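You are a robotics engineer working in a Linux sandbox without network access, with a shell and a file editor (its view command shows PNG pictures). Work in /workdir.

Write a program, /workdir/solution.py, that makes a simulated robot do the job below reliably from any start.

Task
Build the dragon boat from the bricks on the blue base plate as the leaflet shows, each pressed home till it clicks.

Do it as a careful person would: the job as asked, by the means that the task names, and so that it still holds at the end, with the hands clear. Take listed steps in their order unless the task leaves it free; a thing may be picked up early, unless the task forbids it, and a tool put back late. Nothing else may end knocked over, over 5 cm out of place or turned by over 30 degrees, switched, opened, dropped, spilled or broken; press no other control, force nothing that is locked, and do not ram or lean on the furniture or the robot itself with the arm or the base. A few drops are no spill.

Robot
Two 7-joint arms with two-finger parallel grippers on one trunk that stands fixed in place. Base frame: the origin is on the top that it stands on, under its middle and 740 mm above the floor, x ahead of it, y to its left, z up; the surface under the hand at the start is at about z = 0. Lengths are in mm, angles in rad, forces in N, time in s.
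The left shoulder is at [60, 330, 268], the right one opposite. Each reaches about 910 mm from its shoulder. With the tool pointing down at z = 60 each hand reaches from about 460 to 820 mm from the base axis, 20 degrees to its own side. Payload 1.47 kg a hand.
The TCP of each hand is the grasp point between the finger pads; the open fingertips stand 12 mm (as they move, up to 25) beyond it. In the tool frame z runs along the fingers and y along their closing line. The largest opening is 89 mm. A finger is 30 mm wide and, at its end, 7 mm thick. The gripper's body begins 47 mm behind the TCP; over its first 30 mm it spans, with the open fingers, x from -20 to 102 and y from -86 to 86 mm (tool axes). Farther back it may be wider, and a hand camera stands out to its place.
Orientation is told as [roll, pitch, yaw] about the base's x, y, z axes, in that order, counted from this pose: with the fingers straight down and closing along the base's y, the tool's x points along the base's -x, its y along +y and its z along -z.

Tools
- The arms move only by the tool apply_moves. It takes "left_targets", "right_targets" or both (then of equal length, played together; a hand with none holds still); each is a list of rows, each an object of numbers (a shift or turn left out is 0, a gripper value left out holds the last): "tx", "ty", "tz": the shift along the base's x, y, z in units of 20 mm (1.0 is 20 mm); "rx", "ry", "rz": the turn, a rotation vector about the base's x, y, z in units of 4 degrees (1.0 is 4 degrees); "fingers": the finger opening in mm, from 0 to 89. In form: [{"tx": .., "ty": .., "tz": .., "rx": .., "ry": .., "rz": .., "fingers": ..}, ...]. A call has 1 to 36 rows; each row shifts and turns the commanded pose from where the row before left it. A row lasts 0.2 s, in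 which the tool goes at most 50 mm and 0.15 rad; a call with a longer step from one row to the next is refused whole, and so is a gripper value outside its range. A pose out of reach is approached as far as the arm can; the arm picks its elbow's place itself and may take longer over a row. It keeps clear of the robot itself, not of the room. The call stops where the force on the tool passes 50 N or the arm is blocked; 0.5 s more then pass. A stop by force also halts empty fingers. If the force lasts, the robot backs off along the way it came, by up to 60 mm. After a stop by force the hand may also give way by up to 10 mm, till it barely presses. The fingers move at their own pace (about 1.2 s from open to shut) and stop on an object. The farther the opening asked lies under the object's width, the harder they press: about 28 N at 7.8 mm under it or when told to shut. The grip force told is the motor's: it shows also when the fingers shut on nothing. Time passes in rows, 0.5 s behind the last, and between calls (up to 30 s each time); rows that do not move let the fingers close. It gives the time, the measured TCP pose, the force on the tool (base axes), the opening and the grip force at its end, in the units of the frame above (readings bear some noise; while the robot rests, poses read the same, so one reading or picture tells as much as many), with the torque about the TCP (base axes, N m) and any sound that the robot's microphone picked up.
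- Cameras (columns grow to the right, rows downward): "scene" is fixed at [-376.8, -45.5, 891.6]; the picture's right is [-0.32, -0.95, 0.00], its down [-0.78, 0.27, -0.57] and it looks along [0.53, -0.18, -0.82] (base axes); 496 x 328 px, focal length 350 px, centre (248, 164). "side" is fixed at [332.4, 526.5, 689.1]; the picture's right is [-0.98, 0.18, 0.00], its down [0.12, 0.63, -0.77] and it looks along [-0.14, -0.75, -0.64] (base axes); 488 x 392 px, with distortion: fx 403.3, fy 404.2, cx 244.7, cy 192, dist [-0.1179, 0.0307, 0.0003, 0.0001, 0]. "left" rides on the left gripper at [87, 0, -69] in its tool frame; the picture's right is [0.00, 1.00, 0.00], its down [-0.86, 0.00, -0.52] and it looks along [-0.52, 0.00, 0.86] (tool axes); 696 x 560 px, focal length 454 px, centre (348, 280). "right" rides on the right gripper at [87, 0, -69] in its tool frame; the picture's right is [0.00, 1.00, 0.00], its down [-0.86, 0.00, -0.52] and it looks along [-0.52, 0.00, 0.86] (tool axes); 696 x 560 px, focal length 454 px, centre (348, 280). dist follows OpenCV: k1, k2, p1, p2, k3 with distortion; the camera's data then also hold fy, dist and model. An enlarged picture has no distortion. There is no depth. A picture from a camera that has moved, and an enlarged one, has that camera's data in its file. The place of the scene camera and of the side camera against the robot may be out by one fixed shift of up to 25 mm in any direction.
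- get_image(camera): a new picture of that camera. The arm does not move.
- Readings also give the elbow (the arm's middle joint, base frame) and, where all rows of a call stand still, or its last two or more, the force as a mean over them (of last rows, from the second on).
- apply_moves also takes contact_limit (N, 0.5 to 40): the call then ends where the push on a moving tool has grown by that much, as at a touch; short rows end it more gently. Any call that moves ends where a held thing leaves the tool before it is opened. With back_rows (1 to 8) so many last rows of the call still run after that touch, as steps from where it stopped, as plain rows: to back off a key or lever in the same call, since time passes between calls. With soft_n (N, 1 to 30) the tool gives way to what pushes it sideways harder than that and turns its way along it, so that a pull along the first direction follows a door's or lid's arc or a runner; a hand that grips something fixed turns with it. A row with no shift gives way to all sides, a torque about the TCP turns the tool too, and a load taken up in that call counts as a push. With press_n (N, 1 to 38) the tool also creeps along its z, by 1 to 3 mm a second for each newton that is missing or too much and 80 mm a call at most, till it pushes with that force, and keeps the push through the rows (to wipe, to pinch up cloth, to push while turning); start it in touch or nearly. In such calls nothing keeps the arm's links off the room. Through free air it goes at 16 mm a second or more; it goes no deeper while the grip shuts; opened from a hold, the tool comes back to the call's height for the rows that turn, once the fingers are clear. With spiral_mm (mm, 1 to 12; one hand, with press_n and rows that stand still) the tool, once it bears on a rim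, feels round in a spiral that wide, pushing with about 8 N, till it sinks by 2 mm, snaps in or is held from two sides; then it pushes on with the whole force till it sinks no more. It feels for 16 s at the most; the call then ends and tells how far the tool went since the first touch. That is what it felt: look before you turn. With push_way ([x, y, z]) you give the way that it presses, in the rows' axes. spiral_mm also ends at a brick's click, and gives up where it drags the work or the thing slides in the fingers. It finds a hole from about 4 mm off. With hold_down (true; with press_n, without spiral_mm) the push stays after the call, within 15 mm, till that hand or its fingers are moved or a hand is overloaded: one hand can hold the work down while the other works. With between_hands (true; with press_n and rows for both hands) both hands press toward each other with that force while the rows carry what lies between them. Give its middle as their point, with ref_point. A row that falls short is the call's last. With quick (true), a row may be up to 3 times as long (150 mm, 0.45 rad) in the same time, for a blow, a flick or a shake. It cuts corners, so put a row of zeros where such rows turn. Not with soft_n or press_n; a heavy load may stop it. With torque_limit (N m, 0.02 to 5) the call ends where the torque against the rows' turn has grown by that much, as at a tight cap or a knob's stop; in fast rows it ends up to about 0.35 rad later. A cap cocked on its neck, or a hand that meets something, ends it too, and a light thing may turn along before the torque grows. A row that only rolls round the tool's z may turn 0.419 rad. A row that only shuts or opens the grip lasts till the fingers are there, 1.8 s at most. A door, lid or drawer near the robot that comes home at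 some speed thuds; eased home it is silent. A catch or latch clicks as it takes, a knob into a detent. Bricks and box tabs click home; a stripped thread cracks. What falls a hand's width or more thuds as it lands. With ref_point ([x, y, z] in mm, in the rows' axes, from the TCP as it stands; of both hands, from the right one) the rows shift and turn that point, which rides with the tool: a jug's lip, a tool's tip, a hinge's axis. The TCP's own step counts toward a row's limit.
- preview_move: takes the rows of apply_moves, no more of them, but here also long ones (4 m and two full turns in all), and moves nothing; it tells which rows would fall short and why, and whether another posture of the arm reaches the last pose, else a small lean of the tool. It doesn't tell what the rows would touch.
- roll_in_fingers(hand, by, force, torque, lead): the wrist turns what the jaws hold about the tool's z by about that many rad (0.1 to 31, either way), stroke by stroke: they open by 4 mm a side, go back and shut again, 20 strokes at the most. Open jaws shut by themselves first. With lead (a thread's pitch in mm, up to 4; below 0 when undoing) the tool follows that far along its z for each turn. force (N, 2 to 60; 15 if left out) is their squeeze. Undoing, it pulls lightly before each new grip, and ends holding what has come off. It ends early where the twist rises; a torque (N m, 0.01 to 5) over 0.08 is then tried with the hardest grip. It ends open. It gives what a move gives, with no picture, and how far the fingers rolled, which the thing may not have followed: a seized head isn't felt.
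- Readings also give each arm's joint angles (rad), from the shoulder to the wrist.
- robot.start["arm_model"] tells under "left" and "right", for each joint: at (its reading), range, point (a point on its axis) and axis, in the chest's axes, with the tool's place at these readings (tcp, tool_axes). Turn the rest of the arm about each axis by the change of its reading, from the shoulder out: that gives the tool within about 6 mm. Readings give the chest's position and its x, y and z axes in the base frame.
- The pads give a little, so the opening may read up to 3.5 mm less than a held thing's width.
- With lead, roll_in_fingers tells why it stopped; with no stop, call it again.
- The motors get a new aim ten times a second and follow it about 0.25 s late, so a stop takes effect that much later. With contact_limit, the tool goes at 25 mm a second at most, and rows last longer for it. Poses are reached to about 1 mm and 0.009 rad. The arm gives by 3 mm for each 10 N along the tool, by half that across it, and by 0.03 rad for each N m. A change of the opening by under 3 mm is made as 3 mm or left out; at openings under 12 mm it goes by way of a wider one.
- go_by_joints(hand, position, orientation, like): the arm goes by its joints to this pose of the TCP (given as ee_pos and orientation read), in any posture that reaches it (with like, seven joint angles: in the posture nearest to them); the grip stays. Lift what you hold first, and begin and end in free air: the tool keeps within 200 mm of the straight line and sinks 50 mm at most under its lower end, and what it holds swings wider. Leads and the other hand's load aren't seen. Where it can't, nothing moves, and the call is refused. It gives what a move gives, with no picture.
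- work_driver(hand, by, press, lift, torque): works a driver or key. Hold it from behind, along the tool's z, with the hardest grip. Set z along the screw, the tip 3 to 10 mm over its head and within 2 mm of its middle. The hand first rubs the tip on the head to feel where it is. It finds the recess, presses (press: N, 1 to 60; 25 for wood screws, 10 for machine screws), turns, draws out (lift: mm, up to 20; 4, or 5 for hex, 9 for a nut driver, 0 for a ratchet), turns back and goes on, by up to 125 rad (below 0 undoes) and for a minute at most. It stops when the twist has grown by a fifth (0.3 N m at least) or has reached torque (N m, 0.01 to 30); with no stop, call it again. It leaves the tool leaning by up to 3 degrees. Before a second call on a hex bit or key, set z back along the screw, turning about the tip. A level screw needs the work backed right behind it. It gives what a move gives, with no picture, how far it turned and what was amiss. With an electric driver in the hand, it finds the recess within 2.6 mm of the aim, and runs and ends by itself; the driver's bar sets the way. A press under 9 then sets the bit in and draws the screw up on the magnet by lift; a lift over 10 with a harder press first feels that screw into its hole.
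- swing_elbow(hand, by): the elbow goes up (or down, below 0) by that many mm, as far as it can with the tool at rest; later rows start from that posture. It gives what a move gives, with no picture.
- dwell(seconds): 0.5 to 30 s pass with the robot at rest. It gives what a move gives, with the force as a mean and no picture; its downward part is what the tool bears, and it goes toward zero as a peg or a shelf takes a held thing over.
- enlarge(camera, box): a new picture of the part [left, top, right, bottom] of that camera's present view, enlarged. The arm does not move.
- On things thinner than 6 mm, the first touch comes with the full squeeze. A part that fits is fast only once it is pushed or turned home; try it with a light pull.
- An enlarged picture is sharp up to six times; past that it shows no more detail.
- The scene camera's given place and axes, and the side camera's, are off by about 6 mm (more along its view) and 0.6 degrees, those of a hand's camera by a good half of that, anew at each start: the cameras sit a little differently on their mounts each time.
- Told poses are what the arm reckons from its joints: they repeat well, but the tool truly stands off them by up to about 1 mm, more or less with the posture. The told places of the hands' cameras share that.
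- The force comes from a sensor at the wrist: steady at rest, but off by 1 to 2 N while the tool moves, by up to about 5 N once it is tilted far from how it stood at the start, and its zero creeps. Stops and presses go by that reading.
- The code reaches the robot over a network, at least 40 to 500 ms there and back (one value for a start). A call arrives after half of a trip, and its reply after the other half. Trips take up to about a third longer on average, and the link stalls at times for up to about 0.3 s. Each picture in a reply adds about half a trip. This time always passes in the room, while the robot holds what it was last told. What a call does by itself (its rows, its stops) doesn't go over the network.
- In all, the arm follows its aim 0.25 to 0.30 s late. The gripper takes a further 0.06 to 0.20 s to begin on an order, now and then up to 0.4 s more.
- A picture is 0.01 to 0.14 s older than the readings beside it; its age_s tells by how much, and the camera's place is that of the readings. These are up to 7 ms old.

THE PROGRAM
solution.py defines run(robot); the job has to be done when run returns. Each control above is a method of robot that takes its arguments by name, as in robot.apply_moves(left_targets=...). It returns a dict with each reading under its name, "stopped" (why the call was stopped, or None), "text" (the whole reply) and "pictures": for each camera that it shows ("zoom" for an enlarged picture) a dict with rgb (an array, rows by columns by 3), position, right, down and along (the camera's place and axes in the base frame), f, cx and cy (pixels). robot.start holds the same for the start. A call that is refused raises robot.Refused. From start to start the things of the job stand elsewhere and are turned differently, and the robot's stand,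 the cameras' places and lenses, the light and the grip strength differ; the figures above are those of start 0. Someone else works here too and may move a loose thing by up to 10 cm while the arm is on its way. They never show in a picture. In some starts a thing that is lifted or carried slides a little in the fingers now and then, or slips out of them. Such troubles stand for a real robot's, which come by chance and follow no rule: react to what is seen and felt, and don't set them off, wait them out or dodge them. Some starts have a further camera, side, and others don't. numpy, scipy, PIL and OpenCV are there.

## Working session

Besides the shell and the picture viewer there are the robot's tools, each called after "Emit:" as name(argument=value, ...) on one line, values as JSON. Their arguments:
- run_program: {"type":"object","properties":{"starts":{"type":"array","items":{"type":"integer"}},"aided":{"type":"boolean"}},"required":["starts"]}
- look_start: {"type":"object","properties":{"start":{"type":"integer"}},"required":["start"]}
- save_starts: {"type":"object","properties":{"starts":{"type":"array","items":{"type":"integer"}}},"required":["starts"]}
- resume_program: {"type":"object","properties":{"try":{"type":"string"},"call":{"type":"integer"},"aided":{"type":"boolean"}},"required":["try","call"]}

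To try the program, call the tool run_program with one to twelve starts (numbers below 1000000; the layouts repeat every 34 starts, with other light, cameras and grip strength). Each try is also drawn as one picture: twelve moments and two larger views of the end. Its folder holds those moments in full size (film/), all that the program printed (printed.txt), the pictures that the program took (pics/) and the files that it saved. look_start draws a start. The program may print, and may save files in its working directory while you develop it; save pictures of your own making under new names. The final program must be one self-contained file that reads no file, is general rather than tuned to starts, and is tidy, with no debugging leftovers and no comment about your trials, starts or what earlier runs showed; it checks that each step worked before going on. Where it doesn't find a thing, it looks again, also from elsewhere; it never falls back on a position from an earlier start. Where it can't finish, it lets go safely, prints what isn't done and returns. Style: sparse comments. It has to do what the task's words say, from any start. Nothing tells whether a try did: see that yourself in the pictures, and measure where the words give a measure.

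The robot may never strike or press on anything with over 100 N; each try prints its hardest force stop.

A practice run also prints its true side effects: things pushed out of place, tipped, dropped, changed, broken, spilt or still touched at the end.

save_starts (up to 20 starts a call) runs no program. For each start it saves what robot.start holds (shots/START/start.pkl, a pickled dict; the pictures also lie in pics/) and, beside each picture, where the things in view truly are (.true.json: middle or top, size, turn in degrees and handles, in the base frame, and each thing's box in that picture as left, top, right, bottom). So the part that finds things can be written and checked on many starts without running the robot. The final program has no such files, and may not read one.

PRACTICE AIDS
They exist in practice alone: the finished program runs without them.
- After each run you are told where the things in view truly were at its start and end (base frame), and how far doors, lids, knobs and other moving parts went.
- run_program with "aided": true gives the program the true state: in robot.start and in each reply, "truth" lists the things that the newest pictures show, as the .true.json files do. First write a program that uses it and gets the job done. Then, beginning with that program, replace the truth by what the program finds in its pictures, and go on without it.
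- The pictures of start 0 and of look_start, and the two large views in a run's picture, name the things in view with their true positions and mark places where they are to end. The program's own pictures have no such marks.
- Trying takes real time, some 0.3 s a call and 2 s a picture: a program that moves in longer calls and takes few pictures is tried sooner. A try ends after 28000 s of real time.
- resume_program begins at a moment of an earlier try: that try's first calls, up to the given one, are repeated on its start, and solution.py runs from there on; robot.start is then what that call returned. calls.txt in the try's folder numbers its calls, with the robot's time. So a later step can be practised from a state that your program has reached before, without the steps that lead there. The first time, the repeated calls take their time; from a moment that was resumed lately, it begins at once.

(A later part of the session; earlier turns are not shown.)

```bash
cd /workdir && cat src/a_base.py src/b_shapes.py src/c_view.py src/d_chain.py
```

```text
"""Build the brick dragon boat on the blue base plate."""
from collections import Counter
from contextlib import suppress

import cv2
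import numpy as np
from scipy.spatial import ConvexHull
from scipy.spatial.transform import Rotation

PITCH, TALL, PLATE_TALL = 16.0, 19.2, 6.4
STUD_TALL, STUD_R, BORE_R = 4.2, 4.65, 2.95
PLAY, BEVEL, LIP, WALL = 0.1, 0.15, 7.05, 2.8
DOWN = np.diag([-1.0, 1.0, -1.0])
X, Y, Z = np.eye(3)


class Trouble(Exception):
    """A step did not work out."""


class Blocked(Trouble):
    """The arm could not go where it was sent."""


class Refusal(Blocked):
    """The robot would not begin a move."""


def turn(vector):
    return Rotation.from_rotvec(vector).as_matrix()


def turn_of(matrix):
    return Rotation.from_matrix(matrix[:3, :3]).as_rotvec()


def pose(position=(0, 0, 0), axes=None):
    result = np.eye(4)
    result[:3, 3] = position
    if axes is not None:
        result[:3, :3] = axes
    return result


def flat(x, y, z=0.0, yaw=0.0):
    return pose((x, y, z), turn(Z * yaw))


def inverse(t):
    return pose(-t[:3, :3].T @ t[:3, 3], t[:3, :3].T)


def carry(t, points):
    return np.asarray(points) @ t[:3, :3].T + t[:3, 3]


def shifted(t, by):
    return pose(t[:3, 3] + by, t[:3, :3])


def yaw_of(t):
    return np.arctan2(t[1, 0], t[0, 0])


def tilt_of(t):
    return np.arccos(np.clip(t[2, 2], -1, 1))


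def norm(v):
    return np.linalg.norm(v, axis=-1)


def unit(v):
    return v / np.maximum(norm(v), 1e-9)[..., None]


def wrap(angle, period=2 * np.pi):
    return (angle + period / 2) % period - period / 2


def grid(*axes):
    return np.stack(np.meshgrid(*axes, indexing="ij"), -1).reshape(-1, len(axes))


def span(half, step):
    return np.arange(-round(half / step), round(half / step) + 1) * float(step)


def circle(count):
    angles = (np.arange(count) + 0.5) * 2 * np.pi / count
    return np.c_[np.cos(angles), np.sin(angles), 0 * angles]


class Shape:
    """A convex body with studs; the origin is the middle of its underside."""

    def __init__(self, colour, nx, ny, form="box", tall=TALL):
        self.colour, self.form, self.tall = colour, form, tall
        self.half = np.array([nx, ny]) * PITCH / 2 - PLAY
        self.symmetry = 1 if form == "slope" else 4 if nx == ny else 2
        a, b = self.half
        if form == "round":
            rim = circle(40) * a
            self.corners = np.r_[rim, rim + Z * tall]
        else:
            side = [(-a, 0), (a, 0), (-a, tall)]
            side += [(0, tall), (a, LIP)] if form == "slope" else [(a, tall)]
            self.corners = np.array([(x, y, z) for x, z in side for y in (-b, b)], float)
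        self.cells = grid(np.arange(nx) - (nx - 1) / 2, np.arange(ny) - (ny - 1) / 2, [0]) * PITCH
        self.studs = self.cells[:ny if form == "slope" else None] + Z * (tall + STUD_TALL)
        self.outline = np.r_[self.corners, (self.studs[:, None] + circle(8) * STUD_R).reshape(-1, 3)]
        self.middle = Z * tall / 2
        hull = ConvexHull(self.corners)
        self.planes = np.unique(hull.equations.round(5), axis=0)
        self._sample_edges(hull)

    def _sample_edges(self, hull):
        """Each sample: point, tangent, the normals of its two faces, and its bright side if known."""
        rows = []
        for i, (face, beside) in enumerate(zip(hull.simplices, hull.neighbors)):
            for k, j in enumerate(beside):
                n1, n2 = hull.equations[i, :3], hull.equations[j, :3]
                if j < i or n1 @ n2 > 0.9999:
                    continue
                start, end = self.corners[np.delete(face, k)] - (n1 + n2) * BEVEL * (1 - n1 @ n2)
                count = max(1, int(norm(end - start) / 2))
                rows += [(start + (end - start) * (s + 0.5) / count, unit(end - start), n1, n2, 0 * Z)
                         for s in range(count)]
        for stud in self.studs:
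            for out in circle(12 if len(self.studs) > 20 else 24):
                along = np.cross(Z, out)
                rows += [(stud + out * STUD_R, along, Z, Z, -out), (stud + out * BORE_R, along, Z, Z, out)]
        self.samples = np.array(rows)
        self.tumbled = np.r_[self.samples[norm(self.samples[:, 4]) == 0], self._hidden_edges()]

    def _hidden_edges(self):
        """What shows of a brick that is not upright: its studs from the side, and the rim of its hollow."""
        rows, outs = [], circle(16)
        for stud in self.studs:
            for out, following in zip(outs, np.roll(outs, 1, 0)):
                along = np.cross(Z, out)
                rows += [(stud + out * STUD_R, along, Z, out, 0 * Z), (stud + out * BORE_R, along, Z, Z, 0 * Z)]
                rows += [(stud + unit(out + following) * STUD_R - Z * z, Z, out, following, 0 * Z) for z in (1, 3)]
        for point, along, first, second, _ in self.samples:
            inner = point - (first + second + Z) * WALL
            if min(first[2], second[2]) < -0.99 and (np.abs(inner[:2]) < self.half - WALL + 0.1).all():
                rows.append((inner, along, -Z, -Z, 0 * Z))
        return rows

    def holds(self, points):
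        return (points @ self.planes[:, :3].T + self.planes[:, 3]).max(1) < 0

    def hides(self, points, eye, margin):
        """Which points (own frame) lie behind the body or a stud, seen from eye."""
        hidden = ray_hits(self.planes, points, eye, margin)
        top = self.studs[0, 2]
        if eye[2] > top:
            for level in (top, top - STUD_TALL / 2):
                share = (level - points[:, 2]) / np.maximum(eye[2] - points[:, 2], 1e-6)
                at = (points + (eye - points) * share[:, None])[:, :2]
                first, last = self.studs[0, :2], self.studs[-1, :2]
                nearest = np.clip(first + np.round((at - first) / PITCH) * PITCH, first, last)
                hidden |= (points[:, 2] < level - 0.5) & (norm(at - nearest) < STUD_R + 0.6)
        return hidden


def ray_hits(planes, points, eye, margin=0.0):
    """Which lines from points to eye pass through the convex solid, grown by margin."""
    start = points @ planes[:, :3].T + planes[:, 3] - margin
    rate = planes[:, :3] @ eye + planes[:, 3] - margin - start
    rate = np.where(np.abs(rate) < 1e-9, 1e-9, rate)
    cross = -start / rate
    enter = np.where(rate < 0, cross, 0).max(1).clip(0)
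    leave = np.where(rate > 0, cross, 1).min(1).clip(None, 1)
    return enter < leave


def box_planes(low, high):
    return np.c_[np.r_[np.eye(3), -np.eye(3)], np.r_[-np.array(high, float), low]]


PLATE = Shape("blue", 12, 6, tall=PLATE_TALL)
SHAPES = {
    "red two-by-four": Shape("red", 4, 2),
    "red two-by-three": Shape("red", 3, 2),
    "yellow round": Shape("yellow", 2, 2, "round"),
    "brown one-by-six": Shape("brown", 6, 1),
    "green slope": Shape("green", 2, 2, "slope"),
    "green two-by-two": Shape("green", 2, 2),
    "green two-by-three": Shape("green", 3, 2),
    "orange slope": Shape("orange", 2, 2, "slope"),
    "white round": Shape("white", 1, 1, "round"),
}


SIDES = np.r_[circle(8) @ turn(Z * np.pi / 8), [Z, -Z]]


def tip_reach(opening):
    """How far the fingertips stand beyond the TCP."""
    return np.sqrt(55.0 ** 2 - (opening / 2 - 9) ** 2) - 30.0


def finger_solids(opening):
    """Boxes in the tool frame that cover what the fingers hide from the hand's camera."""
    inner, tip = opening / 2, tip_reach(opening)
    boxes = [((-16, inner, -60), (16, inner + 8, tip + 0.5)), ((-16, inner + 5, -60), (16, inner + 15, tip - 13)),
             ((-16, inner + 5, -60), (16, inner + 40, tip - 34))]
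    mirrored = [((lo[0], -hi[1], lo[2]), (hi[0], -lo[1], hi[2])) for lo, hi in boxes]
    return [box_planes(lo, hi) for lo, hi in boxes + mirrored]


class View:
    """A picture with its camera's pose, the hand that took it, and the blocks that screen parts of it."""

    def __init__(self, picture, camera, tool, opening):
        self.rgb, self.camera, self.tool, self.opening = picture["rgb"], camera, tool, opening
        self.f, self.centre = picture["f"], np.array([picture["cx"], picture["cy"]]) - 0.5
        self.size = np.array(self.rgb.shape[1::-1])
        self.eye = camera[:3, 3]
        self.screens, self._tones, self._clear = [], {}, {}

    def tones(self, blur):
        if blur not in self._tones:
            self._tones[blur] = cv2.GaussianBlur(self.rgb.astype(np.float32), (0, 0), blur)
        return self._tones[blur]

    def local(self, points):
        return (points - self.eye) @ self.camera[:3, :3]

    def project(self, points):
        local = self.local(np.asarray(points, float))
        return local[..., :2] / np.maximum(local[..., 2:], 1e-3) * self.f + self.centre

    def scale(self, point):
        """Pixels for each millimetre at a point."""
        return self.f / max(self.local(point)[2], 1.0)

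    def on_level(self, pixels, z):
        flat_rays = (np.asarray(pixels, float) - self.centre) / self.f
        rays = flat_rays @ self.camera[:3, :2].T + self.camera[:3, 2]
        return self.eye + rays * (z - self.eye[2]) / np.minimum(rays[..., 2:], -1e-3)

    def shows(self, points, border=4, margin=0.0):
        """Which points are inside the picture, and behind neither a finger nor a screen."""
        pixels = self.project(points)
        seen = ((pixels > border) & (pixels < self.size - 1 - border)).all(1) & (self.local(points)[:, 2] > 20)
        solids = [(self.tool, planes, 0.3 + margin / 6) for planes in finger_solids(self.opening)]
        for frame, half, radius in self.screens:
            planes = np.c_[SIDES, -np.abs(SIDES) @ half - radius * norm(SIDES[:, :2])]
            solids.append((frame, planes, margin))
        for frame, planes, grown in solids:
            back = inverse(frame)
            seen[seen] = ~ray_hits(planes, carry(back, points[seen]), carry(back, self.eye), grown)
        return seen

    def clear(self, level=5):
        """Which pixels look down to a level unscreened."""
        if level not in self._clear:
            rows, columns = (np.arange(2, length, 4) for length in self.size[::-1])
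            seen = self.shows(self.on_level(grid(rows, columns)[:, ::-1], level), 0, 5).reshape(len(rows), -1)
            self._clear[level] = cv2.resize(seen.astype(np.uint8), self.size, interpolation=cv2.INTER_NEAREST) > 0
        return self._clear[level]


def sample(image, pixels):
    pixels = np.ascontiguousarray(pixels, np.float32)
    return cv2.remap(image, pixels, None, cv2.INTER_LINEAR, borderMode=cv2.BORDER_REPLICATE)


LUMA = np.array([0.35, 0.45, 0.2], np.float32)


def visible_edges(view, parts, frame, others=(), near=None):
    """Edge samples of parts [(shape, pose in frame)] that the view shows: point, tangent, bright side."""
    placed = [(shape, frame @ at) for shape, at in parts]
    found = []
    for index, (shape, at) in enumerate(placed):
        rows = (shape.samples if at[2, 2] > 0.9 else shape.tumbled) @ at[:3, :3].T
        points = rows[:, 0] + at[:3, 3]
        sight = unit(view.eye - points)
        facing = np.einsum("nkj,nj->nk", rows[:, 2:4], sight)
        smooth = np.abs((rows[:, 2] * rows[:, 3]).sum(1) - 0.95) < 0.049
        keep = np.where(smooth, facing.prod(1) < 0, facing.max(1) > 0.2) & view.shows(points)
        if near is not None:
            keep &= norm(points - near[0]) < near[1]
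        points, rows = points[keep], rows[keep]
        for k, (other, where) in enumerate(placed + list(others)):
            back = inverse(where)
            seen = ~other.hides(carry(back, points), carry(back, view.eye), -0.45 if k == index else 0.5)
            points, rows = points[seen], rows[seen]
        found.append(np.stack([points, rows[:, 1], rows[:, 4] * (shape.colour != "white")], 1))
    return np.concatenate(found)


def edge_normals(view, edges):
    """Pixels of the samples, and picture normals that point to the bright side where it is known."""
    pixels = view.project(edges[:, 0])
    along = unit(view.project(edges[:, 0] + 0.05 * edges[:, 1]) - pixels)
    normals = along[:, ::-1] * [1, -1]
    bright = ((view.project(edges[:, 0] + 0.05 * edges[:, 2]) - pixels) * normals).sum(1)
    return pixels, normals * np.where(bright < 0, -1, 1)[:, None], norm(edges[:, 2]) > 0


def edge_strength(view, pixels, normals, ring, blur, one_level=False):
    """Step in tone across each sample; pixels and normals are (samples, trials, 2)."""
    tones, reach = view.tones(blur), max(0.8, blur)
    ahead, behind = sample(tones, pixels + normals * reach), sample(tones, pixels - normals * reach)
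    level = (ahead + behind) @ LUMA / 2 + 25
    step = np.where(ring[:, None], (ahead - behind) @ LUMA, np.sqrt((ahead - behind) ** 2 @ LUMA))
    return step / (level.mean(1, keepdims=True) if one_level else level)


def sweep(view, parts, frame, moves, others=(), near=None, blur_mm=0.5):
    """The best of frame @ move over all moves, with its edge score."""
    edges = visible_edges(view, parts, frame, others, near)
    if len(edges) < 12:
        return frame, -1.0
    edges = edges[::len(edges) // 500 + 1]
    _, normals, ring = edge_normals(view, edges)
    blur = round(float(np.clip(blur_mm * view.scale(edges[:, 0].mean(0)), 0.7, 5)), 1)
    local = carry(inverse(frame), edges[:, 0])
    scores = []
    for first in range(0, len(moves), 1000):
        trials = frame @ moves[first:first + 1000]
        pixels = view.project((trials[:, :3, :3] @ local.T + trials[:, :3, 3:]).transpose(2, 0, 1))
        strength = edge_strength(view, pixels, normals[:, None], ring, blur)
        scores.append(np.tanh(strength / 0.15).mean(0))
    scores = np.concatenate(scores)
    return frame @ moves[scores.argmax()], float(scores.max())


def moves_of(shifts=((0, 0, 0),), turns=((0, 0, 0),), about=(0, 0, 0)):
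    """All pairs of a shift and a turn about a point, as poses."""
    shifts, axes = np.asarray(shifts, float), Rotation.from_rotvec(np.asarray(turns, float)).as_matrix()
    result = np.tile(np.eye(4), (len(shifts), len(axes), 1, 1))
    result[:, :, :3, :3] = axes
    result[:, :, :3, 3] = shifts[:, None] + about - axes @ np.asarray(about, float)
    return result.reshape(-1, 4, 4)


def find_edges(view, edges, reach):
    """For each sample: picture normal, distance to the edge along it, and a weight."""
    pixels, normals, ring = edge_normals(view, edges)
    offsets = span(reach, 0.5)
    trials = pixels[:, None] + normals[:, None] * offsets[:, None]
    strength = edge_strength(view, trials, normals[:, None], ring, 0.7, one_level=True)
    peak = (strength[:, 1:-1] >= strength[:, :-2]) & (strength[:, 1:-1] > strength[:, 2:])
    best = (strength[:, 1:-1] * peak * np.exp(-0.8 * (offsets[1:-1] / reach) ** 2)).argmax(1)
    rows = np.arange(len(edges))
    before, top, after = (strength[rows, best + k] for k in range(3))
    between = (after - before) / np.maximum(4 * top - 2 * before - 2 * after, 1e-6)
    weight = np.clip((top - 0.015) / 0.08, 0, 1) * peak[rows, best]
    return normals, offsets[best + 1] + 0.5 * np.clip(between, -0.5, 0.5), weight


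def pixel_rates(view, points, normals):
    """How fast each pixel moves along its normal as its point moves."""
    local = view.local(points)
    rates = np.c_[normals, -(normals * local[:, :2]).sum(1) / local[:, 2]] * (view.f / local[:, 2:])
    return rates @ view.camera[:3, :3].T


def refine(view, parts, frame, slack, others=(), near=None, prior=None, reaches=(1.2, 0.8, 0.6, 0.5, 0.5)):
    """Fit frame to the picture's edges; slack is the trust in prior, along and about its own axes.

    Gives the frame, the share of edges that agree, and their number.
    """
    prior = frame if prior is None else prior
    stiffness = np.diag(1 / np.asarray(slack, float) ** 2)
    agree = np.zeros(0)
    for reach_mm in reaches:
        edges = visible_edges(view, parts, frame, others, near)
        if len(edges) < 12:
            return frame, 0.0, len(edges)
        reach = max(2.0, reach_mm * view.scale(edges[:, 0].mean(0)))
        normals, misses, weight = find_edges(view, edges, reach)
        rates = pixel_rates(view, edges[:, 0], normals)
        arms = edges[:, 0] - frame[:3, 3]
        jacobian = np.c_[rates @ prior[:3, :3], np.cross(arms, rates) @ prior[:3, :3]]
        drift = np.r_[frame[:3, 3] - prior[:3, 3], turn_of(frame @ inverse(prior))].reshape(2, 3) @ prior[:3, :3]
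        step = np.zeros(6)
        for width in (0.6, 0.4, 0.3, 0.25):
            robust = weight / (1 + ((misses - jacobian @ step) / (width * reach)) ** 2) ** 2
            weighted = jacobian.T * robust
            step = np.linalg.solve(weighted @ jacobian + stiffness, weighted @ misses - stiffness @ drift.ravel())
        frame = pose(frame[:3, 3] + prior[:3, :3] @ step[:3], turn(prior[:3, :3] @ step[3:]) @ frame[:3, :3])
        agree = (weight > 0.2) & (np.abs(misses - jacobian @ step) < max(0.8, 0.35 * reach))
    return frame, float(agree.mean()), len(agree)




class Chain:
    """The kinematics of one arm, for many postures at once."""

    def __init__(self, model, chest):
        self.at = np.array(model["at"], float)
        self.low, self.high = np.array(model["range"], float).T
        self.points = carry(chest, model["point"])
        self.axes = unit(np.array(model["axis"], float) @ chest[:3, :3].T)
        self.tool = chest @ pose(model["tcp"], Rotation.from_matrix(np.array(model["tool_axes"]).T).as_matrix())
        self.shoulder = self.points[0]
        self.cross = np.array([np.cross(axis, np.eye(3)).T for axis in self.axes])

    def links(self, postures):
        """How each link has moved from where the model tells it: (postures, 7, 4, 4)."""
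        angles = (postures - self.at)[..., None, None]
        axes = np.eye(3) + np.sin(angles) * self.cross + (1 - np.cos(angles)) * (self.cross @ self.cross)
        result = np.tile(np.eye(4), (len(postures), 7, 1, 1))
        result[..., :3, :3] = axes
        result[..., :3, 3] = self.points - (axes @ self.points[..., None])[..., 0]
        for joint in range(1, 7):
            result[:, joint] = result[:, joint - 1] @ result[:, joint]
        return result

    def tools(self, postures):
        return self.links(postures)[:, 6] @ self.tool

    def solve(self, goals, seeds, rounds=22):
        """Postures near the seeds that bring the tool to the goals, and which of them do."""
        postures = np.array(seeds, float)
        free = self.high - self.low > 6
        for left in range(rounds, -1, -1):
            links = self.links(postures)
            tools = links[:, 6] @ self.tool
            spins = Rotation.from_matrix(goals[:, :3, :3] @ tools[:, :3, :3].transpose(0, 2, 1)).as_rotvec()
            errors = np.c_[(goals - tools)[:, :3, 3] / 300, spins]
            if not left or norm(errors).max() < 1e-3:
                break
            axes = (links[..., :3, :3] @ self.axes[..., None])[..., 0]
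            points = (links[..., :3, :3] @ self.points[..., None])[..., 0] + links[..., :3, 3]
            rates = np.concatenate([np.cross(axes, tools[:, None, :3, 3] - points) / 300, axes], 2)
            pull = np.linalg.solve(rates.transpose(0, 2, 1) @ rates + 2e-3 * np.eye(6), errors[..., None])
            steps = (rates @ pull)[..., 0]
            postures += steps / np.maximum(1, np.abs(steps).max(1, keepdims=True) / 0.5)
            postures = np.where(free, postures, postures.clip(self.low + 0.05, self.high - 0.05))
        inside = ((postures > self.low + 0.04) & (postures < self.high - 0.04)).all(1)
        return postures, (norm(errors) < 4e-3) & inside

    def reach(self, goals, twists=(0, -0.6, 0.6)):
        """For each goal and each twist of the elbow: a posture, and whether it gets there."""
        goals = np.repeat(goals, len(twists), 0)
        wrists = goals[:, :3, 3] - 250 * goals[:, :3, 2] - self.shoulder
        bend = np.clip((700 - norm(wrists)) / 500, 0, 1)
        seeds = np.zeros((len(goals), 7))
        seeds[:, 2] = np.resize(twists, len(goals))
        seeds[:, 0] = np.arctan2(wrists[:, 1], wrists[:, 0]) * self.axes[0, 2] - seeds[:, 2]
        seeds[:, 1], seeds[:, 3], seeds[:, 5] = 0.9 - 1.2 * bend, 1.1 + 1.6 * bend, 1.1
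        between = self.tools(seeds)[:, :3, :3].transpose(0, 2, 1) @ goals[:, :3, :3]
        seeds[:, 6] = np.arctan2(between[:, 1, 0], between[:, 0, 0]) * np.sign(self.axes[6] @ self.tool[:3, 2])
        postures, _ = self.solve(goals, seeds)
        postures[:, ::2] = wrap(postures[:, ::2])
        postures, good = self.solve(goals, postures, 0)
        return postures.reshape(-1, len(twists), 7), good.reshape(-1, len(twists))
```

```bash
cd /workdir && cat src/e_room.py src/f_mount.py src/g_arm.py src/h_model.py
```

```text
def block(frame, low, high, radius=0.0):
    """An obstacle: a box whose outline is grown by radius round its z."""
    low, high = np.array(low, float), np.array(high, float)
    return frame @ pose((low + high) / 2), (high - low) / 2, radius


def rod(start, end, radius, cap=0.7):
    along = unit(np.subtract(end, start))
    side = unit(np.cross(along, X if abs(along[0]) < 0.9 else Y))
    frame = pose(start, np.c_[side, np.cross(along, side), along])
    return block(frame, -Z * radius * cap, Z * (norm(np.subtract(end, start)) + radius * cap), radius)


def part_blocks(shape, at, exact=False):
    """A brick as obstacles: one hull, or its body and each stud."""
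    half, radius = (np.zeros(2), shape.half[0]) if shape.form == "round" else (shape.half, 0.0)
    blocks = [block(at, np.r_[-half, 0], np.r_[half, shape.tall + (0 if exact else STUD_TALL)], radius)]
    return blocks + [block(at, stud - Z * STUD_TALL, stud, STUD_R) for stud in shape.studs if exact]


def gaps(spheres, blocks, most=60.0):
    """For each set of spheres (sets, spheres, 4): the gap to the nearest obstacle."""
    flat_spheres = spheres.reshape(-1, 4).astype(np.float32)
    result = np.full(len(flat_spheres), most, np.float32)
    lows, highs = (flat_spheres[:, :3].T + sign * (flat_spheres[:, 3] + most) for sign in (-1, 1))
    for frame, half, radius in blocks:
        extent = np.abs(frame[:3, :3]) @ (half + [radius, radius, 0])
        near = (lows < (frame[:3, 3] + extent)[:, None]) & (highs > (frame[:3, 3] - extent)[:, None])
        near = np.flatnonzero(near[0] & near[1] & near[2])
        if len(near):
            out = np.abs((flat_spheres[near, :3] - frame[:3, 3]) @ frame[:3, :3]) - half
            across = norm(out[:, :2].clip(0)) + out[:, :2].max(1).clip(None, 0) - radius
            gap = np.hypot(across.clip(0), out[:, 2].clip(0)) + np.maximum(across, out[:, 2]).clip(None, 0)
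            result[near] = np.minimum(result[near], gap - flat_spheres[near, 3])
    return result.reshape(spheres.shape[:2]).min(1)


def dots(points):
    """Points as sets of one sphere each, of no size."""
    return np.c_[points, np.zeros(len(points))][:, None]


def beads(start, end, radius):
    """Spheres (x, y, z, radius) that fill a rod."""
    count = int(np.ceil(norm(np.subtract(end, start)) / radius * 1.2)) + 1
    return np.linspace(np.r_[start, radius], np.r_[end, radius], count)


def link_rods(chain):
    """The arm's links as rods: the link, both ends and the radius. The two arms are mirror images."""
    shoulder, _, upper, elbow, wrist, _, flange = chain.points
    axes = chain.axes * -np.sign(shoulder[1])
    forearm = axes[4] * np.sign(axes[4] @ (wrist - elbow))
    knee = wrist - forearm * (forearm @ (wrist - elbow))
    crown = flange - chain.tool[:3, 2] * 97
    middle = shoulder + 0.45 * (upper - shoulder)
    return [
        (1, shoulder, shoulder + 85 * axes[1], 50),
        (1, shoulder + 85 * axes[1], middle + 75 * axes[1], 50),
        (2, middle, upper, 48),
        (2, elbow, elbow - 60 * axes[3], 52),
        (3, elbow - 60 * axes[3], knee + 70 * forearm - 45 * axes[3], 48),
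        (4, knee + 55 * forearm, wrist - 110 * forearm, 50),
        (4, wrist - 110 * forearm - 12 * axes[5], wrist - 38 * axes[5], 48),
        (5, wrist + 15 * axes[5], crown, 46),
        (5, crown, flange, 43),
    ]


def hand_spheres(opening):
    """Spheres round the fingers, the gripper's body and the camera, in the tool frame."""
    inner, tip = opening / 2, tip_reach(opening)
    fingers = [(x, inner + 3.3, tip - z, 4.2) for x in (-11.8, -4, 4, 11.8) for z in (4.2, 11)]
    fingers += [(x, inner + 6, tip - z, 8.5) for x in (-7.5, 7.5) for z in (21, 32)]
    half = np.r_[fingers, beads((0, inner + 12, tip - 46), (0, 40 + 0.68 * inner, tip - 70), 16),
                 [(0, 32, -68, 23), (12, 20, -88, 32), (-8, 20, -88, 32), (0, 16, -122, 40)]]
    extras = [(0, 0, -68, 23), (92, 0, -78, 23), (-42, 0, -100, 24)]
    return np.r_[half, half * [1, -1, 1, 1], extras, beads((72, 0, -98), (45, 0, -118), 12)]


def carry_spheres(frames, spheres):
    """Spheres moved by frames (sets, 1 or spheres, 4, 4)."""
    middles = (frames[..., :3, :3] @ spheres[:, :3, None])[..., 0] + frames[..., :3, 3]
    return np.concatenate([middles, np.broadcast_to(spheres[:, 3:], middles.shape[:2] + (1,))], 2)


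HOME = np.eye(4)
MAST = [block(HOME, (0, 0, 0), (0, 0, 45), 51), block(HOME, (0, 0, 0), (0, 0, 80), 42),
        block(HOME, (-115, -34, 75), (78, 34, 118)), rod((0, 0, 105), (-135, -28, 700), 25, 0),
        block(HOME, (-215, -120, 640), (-45, 80, 900))]
TABLE = block(HOME, (-2000, -2000, -200), (2000, 2000, 0))


OWN_MARGIN, OTHER_MARGIN = 30.0, 55.0


def stand_blocks(shoulder, margin=0.0):
    """An arm's column with its foot and plug."""
    foot = flat(*shoulder[:2])
    return [block(foot, (0, 0, 0), (0, 0, 300 + margin), 52 + margin), block(foot, (0, 0, 0), (0, 0, 12), 65),
            block(foot, (-92, -32, 0), (0, 32, 55))]
def finger_edges(opening):
    """Samples of the fingers' outline in the tool frame: point, tangent, bright side."""
    tip, inner = tip_reach(opening), opening / 2
    rows = []
    for side in (1, -1):
        rows += [((16, side * (inner + 6.7), tip - z), Z, side * Y) for z in np.linspace(4, 11, 8)]
        rows += [((16, side * (inner + y), tip - 3.0), Y, Z) for y in np.linspace(3.2, 6, 8)]
        rows += [((x, side * inner, tip - 1.5), X, -side * Y) for x in np.linspace(-10, 10, 8)]
        rows += [((-14.75, side * inner, tip - z), Z, -side * Y) for z in np.linspace(5, 22, 8)]
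    return np.array(rows, float)


def fit_mount(shots, mount):
    """The camera's pose in the tool frame, from pictures of the fingers, and how well it fits."""
    def views_from(camera):
        return [View(picture, camera, np.eye(4), opening) for picture, opening in shots]

    outlines = [finger_edges(opening) for _, opening in shots]
    shifts = grid(span(12, 0.6), span(12, 0.6), span(12, 1.5)) @ mount[:3, :3].T
    scores = 0
    for view, edges in zip(views_from(mount), outlines):
        _, normals, ring = edge_normals(view, edges)
        pixels = view.project(edges[:, :1] - shifts)
        scores = scores + np.tanh(edge_strength(view, pixels, normals[:, None], ring, 2.0) / 0.5).mean(0)
    fitted = shifted(mount, shifts[scores.argmax()])
    stiffness = np.diag(1 / np.array([6, 6, 6, 0.002, 0.002, 0.002]) ** 2)
    for reach in (6, 4, 3, 2, 2):
        jacobian, misses, weight = [], [], []
        for view, edges in zip(views_from(fitted), outlines):
            normals, miss, trust = find_edges(view, edges, reach)
            rates = pixel_rates(view, edges[:, 0], normals)
            jacobian.append(-np.c_[rates, np.cross(edges[:, 0] - view.eye, rates)])
            misses.append(miss)
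            weight.append(trust)
        jacobian, misses, weight = map(np.concatenate, (jacobian, misses, weight))
        weighted = jacobian.T * weight / (1 + (2 * misses / reach) ** 2)
        drift = np.r_[fitted[:3, 3] - mount[:3, 3], turn_of(fitted @ inverse(mount))]
        step = np.linalg.solve(weighted @ jacobian + stiffness, weighted @ misses - stiffness @ drift)
        fitted = pose(fitted[:3, 3] + step[:3], turn(step[3:]) @ fitted[:3, :3])
    return fitted, float(((weight > 0.3) & (np.abs(misses) < 1.2)).mean())


def camera_of(picture):
    axes = np.c_[picture["right"], picture["down"], picture["along"]]
    return pose(picture["position"], Rotation.from_matrix(axes).as_matrix())


SWING = np.array([12, 12, 8, 10, 4, 4, 2])


class Arm:
    """One arm with its gripper and camera; both arms share the readings and the count of sounds."""

    def __init__(self, robot, side, readings, heard):
        self.robot, self.side, self.readings, self.heard = robot, side, readings, heard
        chest = pose(readings["chest position"], np.array(readings["chest axes"]).T)
        self.chain = Chain(readings["arm_model"][side], chest)
        self.rods = link_rods(self.chain)
        strings = [beads(*ends) for _, *ends in self.rods]
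        self.spheres = np.concatenate(strings)
        self.riders = np.repeat([link for link, *_ in self.rods], [len(string) for string in strings])
        self.rest = np.array([0.2 * np.sign(self.chain.shoulder[1] * self.chain.axes[0, 2]), -0.2, 0, 0.9, 0, 2.0, 0])
        self.aim = self.tool
        self.blank = readings["pictures"][side]
        self.mount = self.told_mount = inverse(self.tool) @ camera_of(self.blank)
        self.load = self.held = self.width = self.table = None

    def read(self, name):
        return np.array(self.readings[f"{self.side}_{name}"], float)

    @property
    def tool(self):
        return pose(self.read("ee_pos"), Rotation.from_euler("xyz", self.read("orientation")).as_matrix() @ DOWN)

    @property
    def offset(self):
        return self.tool[:3, 3] - self.aim[:3, 3]

    @property
    def opening(self):
        return float(self.read("opening"))

    @property
    def joints(self):
        return self.read("joint angles")

    def call(self, name, **arguments):
        try:
            reply = getattr(self.robot, name)(**arguments)
        except self.robot.Refused as refusal:
            self.aim = self.tool
            raise Refusal(f"the robot refused a move: {refusal}") from None
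        self.readings.update({key: value for key, value in reply.items() if key != "pictures"})
        watch(self, name, reply)
        for line in reply["text"].split("\n"):
            if line.startswith("heard"):
                self.heard.update({sound: line.count(sound) for sound in ("click", "pop")})
        if self.load is not None and self.opening < self.width - 4.5:
            load, self.load, self.aim = self.load, None, self.tool
            self.call("dwell", seconds=1.5)
            if self.opening < 5:
                raise Trouble("the brick slipped out of the fingers")
            self.load, self.width = load, self.opening + 2
            raise Trouble("the brick shifted in the fingers")
        return reply

    def play(self, rows, **options):
        """Tells whether the rows ran to their end."""
        for first in range(0, len(rows), 36):
            if self.call("apply_moves", **{f"{self.side}_targets": rows[first:first + 36]}, **options)["stopped"]:
                self.aim = self.tool
                return False
        return True

    def rows(self, goals, step):
        found = []
        for goal in goals:
            shift, spin = goal[:3, 3] - self.aim[:3, 3], turn_of(goal @ inverse(self.aim))
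            count = int(max(1, np.ceil(norm(shift) / step), np.ceil(norm(spin) / 0.12)))
            values = np.r_[shift / 20, np.degrees(spin) / 4] / count
            found += [dict(zip(("tx", "ty", "tz", "rx", "ry", "rz"), values.tolist())) for _ in range(count)]
            self.aim = goal
        return found

    def move(self, *goals, step=25.0):
        """Go straight through poses of the tool, in free air."""
        far = norm(goals[-1][:3, 3] - self.aim[:3, 3]) > 2
        if not self.play(self.rows(goals, step)) or norm(self.offset) > 8:
            self.aim = self.tool
            raise Blocked("the hand did not get there")
        self.aim = shifted(self.aim, 0.4 * far * self.offset)

    def feel(self, goal, limit, step=8.0):
        """Go toward a pose; tells whether the hand got there without a touch."""
        return self.play(self.rows([goal], step), contact_limit=limit)

    def shift(self, by):
        self.move(shifted(self.aim, by))

    def nudge(self, goal):
        """A small move against something; gives the force on the tool."""
        if not self.play(self.rows([goal], 1.5)):
            raise Blocked("the hand was stopped")
        return self.read("ft_force")

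    def sink(self, by, aside=0.0):
        return self.nudge(shifted(self.aim, aside - Z * by))

    def weigh(self):
        self.call("dwell", seconds=1.5)
        return self.read("mean force")

    def grip(self, opening):
        self.play([{"fingers": float(np.clip(opening, 0, 89))}, {}])

    def release(self, opening):
        self.load = None
        self.grip(opening)

    def look(self, around=None):
        """A picture from the hand; with points given, enlarged to hold them."""
        if around is None:
            picture = self.call("get_image", camera=self.side)["pictures"][self.side]
        else:
            plain = self.view_from(self.tool)
            pixels = plain.project(around).clip(0, plain.size)
            half = np.minimum(np.maximum(np.ptp(pixels, axis=0), plain.size / 6), plain.size) / 2
            middle = np.clip((pixels.min(0) + pixels.max(0)) / 2, half, plain.size - half)
            box = np.r_[middle - half, middle + half].astype(int).tolist()
            picture = self.call("enlarge", camera=self.side, box=box)["pictures"]["zoom"]
        return View(picture, self.tool @ self.mount, self.tool, self.opening)

    def view_from(self, tool, opening=None):
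        """The geometry of a picture that would be taken at a pose of the tool."""
        return View(self.blank, tool @ self.mount, tool, self.opening if opening is None else opening)

    def calibrate(self):
        """Find how the camera truly sits, from the look of the fingers."""
        shots = []
        for opening in (45, 89):
            self.grip(opening)
            shots.append((self.call("get_image", camera=self.side)["pictures"][self.side], self.opening))
        fitted, agreement = fit_mount(shots, self.told_mount)
        if agreement > 0.7:
            self.mount = fitted
        return agreement > 0.7

    def blocks(self, posture, margin=OTHER_MARGIN):
        """The arm in a posture, as obstacles from the shoulder to the hand."""
        links = self.chain.links(posture[None])[0]
        tool = links[6] @ self.chain.tool
        rods = [rod(*carry(links[link], ends), radius + margin, 0.8) for link, *ends, radius in self.rods]
        return rods + [block(tool, (-40, -60, -165), (90, 60, 30 + margin), 25 + margin)]

    def lookouts(self):
        """Postures in which the camera looks down from high up."""
        swing, lift, bend, pitch = grid(span(2.8, 0.35), [-0.7, -0.3, 0.1, 0.45], [1.0, 1.35, 1.7], [0.15, 0.55, 0.95]).T
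        still = 0 * swing
        postures = np.c_[swing, lift, still, bend, still, np.pi - pitch - lift - bend, still]
        heights = (self.chain.tools(postures) @ self.mount)[:, 2, 3]
        inside = ((postures > self.chain.low + 0.06) & (postures < self.chain.high - 0.06)).all(1)
        return postures[inside & (heights > 570) & (heights < 800)]

    def clearance(self, postures, blocks, opening, loaded=False):
        """For each posture: the gap from the arm to the obstacles and to itself."""
        links = self.chain.links(postures)
        hand = hand_spheres(opening)
        if loaded and self.load is not None:
            cells = self.load.shape.cells + self.load.shape.middle
            hand = np.r_[hand, np.c_[carry(self.held, cells), np.full(len(cells), 11.5)]]
        spheres = np.concatenate([carry_spheres(links[:, self.riders], self.spheres),
                                  carry_spheres(links[:, 6:] @ self.chain.tool, hand)], 1)
        riders = np.r_[self.riders, np.full(len(hand), 6)]
        upper, outer = spheres[:, riders < 3][:, :-4], spheres[:, riders > 4]
        outer = outer[:, outer[0, :, 3] > 20]
        own = norm(upper[:, :, None, :3] - outer[:, None, :, :3]) - upper[:, :, None, 3] - outer[:, None, :, 3]
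        stand = gaps(spheres[:, riders > 5], stand_blocks(self.chain.shoulder, OWN_MARGIN))
        stand = np.minimum(stand, gaps(spheres[:, riders > 3], stand_blocks(self.chain.shoulder)))
        low = gaps(spheres[:, :len(self.riders)], [TABLE])
        return np.minimum.reduce([gaps(spheres, blocks), stand, low, own.min((1, 2)) + 8])

    def route(self, goal, blocks):
        """Postures through which the arm gets to the goal with room to spare, or None."""
        def room(postures):
            return self.clearance(postures, blocks + [TABLE], self.opening, loaded=True)

        def toward(first, last):
            """How far the arm gets on the line between two postures."""
            line = np.linspace(first, last, int(np.abs((last - first) * SWING).sum()) + 3)
            wanted = np.minimum(20, (least + 2 * norm((line[:, None] - ends) * SWING)).min(1))
            blocked = np.flatnonzero(room(line) < wanted)
            return (line[max(0, blocked[0] - 2)], False) if len(blocked) else (last, True)

        def grow(tree, target):
            nearest = min(tree, key=lambda path: norm((path[-1] - target) * SWING))
            reached, arrived = toward(nearest[-1], target)
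            tree.append(nearest + [reached])
            return tree[-1], arrived

        ends = np.array([self.joints, goal])
        least = room(ends) - 2
        trees, random = [[[ends[0]]], [[ends[1]]]], np.random.default_rng(0)
        for count in range(1200):
            near, far = trees[count % 2], trees[1 - count % 2]
            target = near[0][0]
            if count:
                target = target + random.uniform(-0.5, 1) * (far[0][0] - target)
                target += random.normal(0, 1, 7) * [1, 1, 0.7, 1, 0.4, 0.8, 1.5] * min(1.0, 0.2 + count / 100)
            if count > 30 and count % 4 < 2:
                target = near[0][0] + random.choice([0, 0, random.random()]) * (far[0][0] - near[0][0])
                lift, bend, pitch = random.uniform([-1.3, 0.6, -0.6], [0.1, 3.0, 0.5])
                target[1:6] = lift, 0, bend, 0, np.pi - lift - bend - pitch
            out, _ = grow(near, target.clip(self.chain.low + 0.05, self.chain.high - 0.05))
            back, arrived = grow(far, out[-1])
            if arrived:
                path, short = (out + back[::-1])[::1 - 2 * (count % 2)], [ends[0]]
                while path:
                    last = next((k for k in range(len(path) - 1, 0, -1) if toward(short[-1], path[k])[1]), 0)
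                    short, path = short + [path[last]], path[last + 1:]
                return short[1:]
        return None

    def travel(self, goal, blocks):
        """Go by the joints to a posture."""
        route = self.route(goal, blocks)
        if route is None:
            raise Blocked("there is no free way for the arm")
        last = self.joints
        for via in route:
            stops = np.linspace(last, via, int(np.abs(via - last)[:6].max() / 0.9) + 2)
            for first, last in zip(stops, stops[1:]):
                self.swing(first, last)

    def swing(self, first, last):
        """One piece of a route; where the robot refuses it, it is tried in halves."""
        tool = self.chain.tools(last[None])[0]
        angles = Rotation.from_matrix(tool[:3, :3] @ DOWN).as_euler("xyz")
        try:
            reply = self.call("go_by_joints", hand=self.side, position=tool[:3, 3].tolist(),
                              orientation=angles.tolist(), like=last.tolist())
        except Refusal as refusal:
            note("REFUSED", refusal, self.joints, first, last, self.tool[:3, 3], tool[:3, 3])
            if np.abs(last - first).max() < 0.2:
                raise
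            self.swing(first, (first + last) / 2)
            return self.swing((first + last) / 2, last)
        self.aim = self.tool if reply["stopped"] else tool
        if reply["stopped"]:
            raise Blocked(f"the arm was stopped on its way: {reply['stopped']}")

    def approaches(self, tools, blocks, opening, back, slack, twists=(0, -0.6, 0.6)):
        """For each pose of the tool: the cost of coming in along the fingers, and the posture to begin in."""
        postures, good = self.chain.reach(tools, twists)
        postures, good = postures.reshape(-1, 7), good.ravel()
        goals = np.repeat(tools, len(twists), 0)
        gap, margin = np.full(len(goals), 60.0), np.full(len(goals), 1.0)
        for distance in (0, 0.15 * back, 0.5 * back, back):
            live = np.flatnonzero(good)
            if not len(live):
                break
            postures[live], good[live] = self.chain.solve(goals[live] @ pose(-Z * distance), postures[live])
            gap[live] = np.minimum(gap[live], self.clearance(postures[live], blocks, opening))
            limits = np.minimum(postures[live] - self.chain.low, self.chain.high - postures[live])
            margin[live] = np.minimum(margin[live], np.minimum(limits.min(1), postures[live, 3] - 0.45))
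            good &= (gap > 0.3 - slack) & (margin > 0.06 - 0.02 * slack)
        cost = 3 * np.exp(-gap.clip(0) / 8) + 3 * np.exp(-margin.clip(0) / 0.12) + 0.4 * np.abs(postures[:, 2])
        cost += 3 * (np.abs(postures[:, 0] + postures[:, 2]) - 1.6).clip(0)
        cost = np.where(good, cost, np.inf).reshape(len(tools), -1)
        best = cost.argmin(1) + np.arange(len(tools)) * len(twists)
        return cost.min(1), postures[best]


# The leaflet's bricks in order: name, column and row of the middle, level, quarter turns.
LEAFLET = [
    ("red two-by-four", 3.5, 2.5, 0, 0), ("red two-by-four", 7.5, 2.5, 0, 0),
    ("red two-by-three", 1, 2.5, 1, 0), ("red two-by-three", 9, 2.5, 1, 0),
    ("yellow round", 5.5, 2.5, 1, 0),
    ("brown one-by-six", 3, 2.5, 1, 1), ("brown one-by-six", 7, 2.5, 1, 1),
    ("green slope", 0.5, 2.5, 2, 0),
    ("green two-by-two", 9.5, 2.5, 2, 0),
    ("green two-by-three", 10, 2.5, 3, 0),
    ("orange slope", 8.5, 2.5, 4, 2),
    ("white round", 10, 2, 4, 0), ("white round", 10, 3, 4, 0),
]
LEANS = ((0,), (-0.2, 0.2), (-0.4, 0.4), (-0.6, 0.6), (-0.85, 0.85))
TIP_HALF = 16.0


class Grip:
    """A way to hold or press a brick: the tool's pose in the brick's frame, and what speaks against it."""

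    def __init__(self, tool, width, cost=0.0, span=None, tipping=None):
        self.tool, self.width, self.cost, self.span, self.tipping = tool, width, cost, span, tipping
        self.by_stud = width == 2 * STUD_R


def grip_at(point, heading, lean, width, cost):
    """The grip with the fingertips at a point, leaning about their closing line; below 0 the camera comes low."""
    cost += 6 * abs(lean) + 8 * max(0, lean - 0.3) + 35 * max(0, -lean - 0.2)
    tips = flat(*point + Z * (TIP_HALF - 4) * np.sin(abs(lean)), heading)
    return Grip(tips @ pose(axes=turn(Y * lean) @ DOWN) @ pose(-Z * tip_reach(width)), width, cost)


def body_grips(shape, middle, leans, widest, height):
    """Ways to hold a brick by two sides, near a point of it, with the fingertips at a height."""
    found = []
    for quarter in range(4):
        across = quarter % 2
        length, width = shape.half[across], 2 * shape.half[1 - across]
        if width > widest or (across and shape.form == "slope"):
            continue
        along = turn(Z * quarter * np.pi / 2) @ X
        side = grid(span(length - 1, 1) * (shape.form != "round"), np.arange(1, TALL)) @ np.array([along, Z])
        side = side[shape.holds(side)]
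        for offset, lean in grid([0, -9.5, 9.5, -35, 35], leans):
            place = middle @ along + offset
            if abs(place) < length + 2 and (abs(offset) < 10 or length > 40):
                cost = abs(offset) / 12 + 0.5 * (offset < -10) + 0.02 * (width - 16) - 0.01 * length
                grip = grip_at(place * along + Z * height, quarter * np.pi / 2, lean, width, cost)
                x, _, z = carry(inverse(grip.tool), side).T
                bite = np.minimum(TIP_HALF - np.abs(x), tip_reach(width) - z).max()
                grip.cost += 12 * np.exp(-bite / 2.5)
                found += [grip] * bool(bite > 4)
    return found


class Step:
    """One brick of the model: its place on the plate, and the studs that take it."""

    def __init__(self, entry, earlier):
        name, column, row, level, quarters = self.entry = entry
        self.name, self.shape = name, SHAPES[name]
        self.at = flat((column - 5.5) * PITCH, (row - 2.5) * PITCH, PLATE_TALL + level * TALL, quarters * np.pi / 2)
        back = inverse(self.at)
        studs = np.concatenate([carry(back, PLATE.studs)] + [carry(back @ step.at, step.shape.studs) for step in earlier])
        studs -= Z * STUD_TALL
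        self.support = studs[(np.abs(studs) < np.r_[self.shape.half, 1]).all(1)]
        self.bearing = self.support.mean(0)
        beside = [carry(back @ step.at, step.shape.cells) for step in earlier] + [np.zeros((0, 3))]
        offsets = (self.shape.cells[:, None] - np.concatenate(beside)).reshape(-1, 3)
        offsets = offsets[np.abs(norm(offsets) - PITCH) < 1]
        self.crowded, self.away = len(offsets) > 0, np.sign(offsets.sum(0).round())
        self.on = [step for step in earlier if step.carries(self)]
        self.weak = len(self.support) < len(self.shape.cells)
        # The studs under which there is no gap all the way down to the plate.
        firm = [carry(back @ step.at, step.firm + Z * TALL) for step in self.on] or [self.support]
        self.firm = self.support[norm(self.support[:, None] - np.concatenate(firm)).min(1) < 1]
        # Pressing a brick down would lever off one under it that reaches far out past its own studs.
        levers = [(self.bearing - carry(back @ step.at, step.bearing)) * [1, 1, 0] for step in self.on if len(step.support) < 3]
        self.overhang = sum((unit(lever) for lever in levers if norm(lever) > 20), 0 * Z)
        self.overhung = self.overhang.any()

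    def carries(self, step):
        studs = carry(inverse(self.at) @ step.at, step.support)
        return (norm(studs[:, None] + Z * STUD_TALL - self.shape.studs) < 1).any()

    def covers(self, step):
        """Whether this brick lies over the studs that hold another."""
        point = carry(inverse(self.at) @ step.at, step.bearing)
        return point[2] < -1 and (np.abs(point[:2]) < self.shape.half + 1).all()

    def grips(self, leans):
        """Ways to hold the brick while it is set down; the smallest is held by its stud."""
        if len(self.shape.cells) > 1:
            return body_grips(self.shape, self.bearing, [lean for lean in leans if -0.5 < lean < 0.7], 50, 7.0)
        return [grip_at(turn(Z * heading) @ (11, 0, TALL - 17 * max(0, lean)), heading, lean, 2 * STUD_R, 6 * abs(lean))
                for heading in np.arange(8) * np.pi / 4 for lean in leans if abs(lean) < 0.3]

    def presses(self, leans):
        """Ways to press on the brick's studs with shut fingers, best on those that stand firm."""
        firm = self.firm if len(self.firm) else self.support
        top, found = firm.mean(0) + Z * (TALL + STUD_TALL), []
        soft = self.shape.cells[norm(self.shape.cells[:, None] - firm).min(1) > 1]
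        for heading, lean, aside in grid(np.arange(8) * np.pi / 4, leans, [0, -3.5, 3.5]):
            for offset in [-np.sign(lean) * (TIP_HALF - 4) * np.cos(lean)] if lean else [0, -9, 9]:
                tips = flat(*top, heading) @ pose((offset, aside, 0))
                reach = np.abs(carry(inverse(tips), soft) - X * (lean != 0) * -offset)[:, :2]
                levered = (reach < [STUD_R + TIP_HALF * (lean == 0), STUD_R + 7]).all(1).sum()
                found.append(grip_at(tips[:3, 3], heading, lean, 0.0, abs(offset) / 9 + abs(aside) / 2 + 1.5 * levered))
        return found

    def pinches(self):
        """Ways to squeeze the brick and the one under it together, from an upper edge to the far lower one."""
        found, half = [], self.shape.half[1]
        for side, flip, lean, tilt in grid([1, -1], [1, -1], [0.62, 0.54, 0.72], [0, -0.25, 0.25, -0.45, 0.45]):
            along = np.array([0, -side * np.sin(lean), -np.cos(lean)])
            across = np.array([0, -side * np.cos(lean), np.sin(lean)])
            tops = [(0, -side * half, TALL), (0, -side * (PITCH / 2 + STUD_R), TALL + STUD_TALL)]
            lower = np.array([-4, side * half, -TALL])
            width = ((tops - lower) @ across).max()
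            middle = pose(lower + across * (width / 2 + 1), np.c_[np.cross(flip * across, along), flip * across, along])
            tool = middle @ pose(axes=turn(Y * tilt)) @ pose(Z * (8.5 - tip_reach(width)))
            found.append(Grip(tool, width + 12 - 10 * abs(tilt), 25 * abs(lean - 0.62) + 14 * abs(tilt), width))
        return found


def variants(shape, at):
    """The poses that a brick can't be told apart in."""
    count = 12 if len(shape.cells) == 1 else shape.symmetry
    return [at @ flat(0, 0, 0, k * 2 * np.pi / count) for k in range(count)]


def leaflet_blocks(leaflet, shoulders):
    """The leaflet on its stand, the wall behind it and the ends of the table."""
    along = carry(inverse(leaflet), shoulders)[:, 0]
    page = leaflet @ PAGE
    return [block(page, (-214, -4, -8), (214, 312, 9)), block(leaflet, (-214, -20, 0), (214, 100, 150)),
            block(leaflet, (-1500, 105, 0), (1500, 900, WALL_TALL)),
            block(leaflet, (-1500, -1500, 0), (min(-650, along.min() - 165), 900, WALL_TALL)),
            block(leaflet, (max(760, along.max() + 250), -1500, 0), (1500, 600, 400))]


WALL_TALL = 520.0
PAGE = pose((0, -97, 2), turn(X * np.radians(60)))
```

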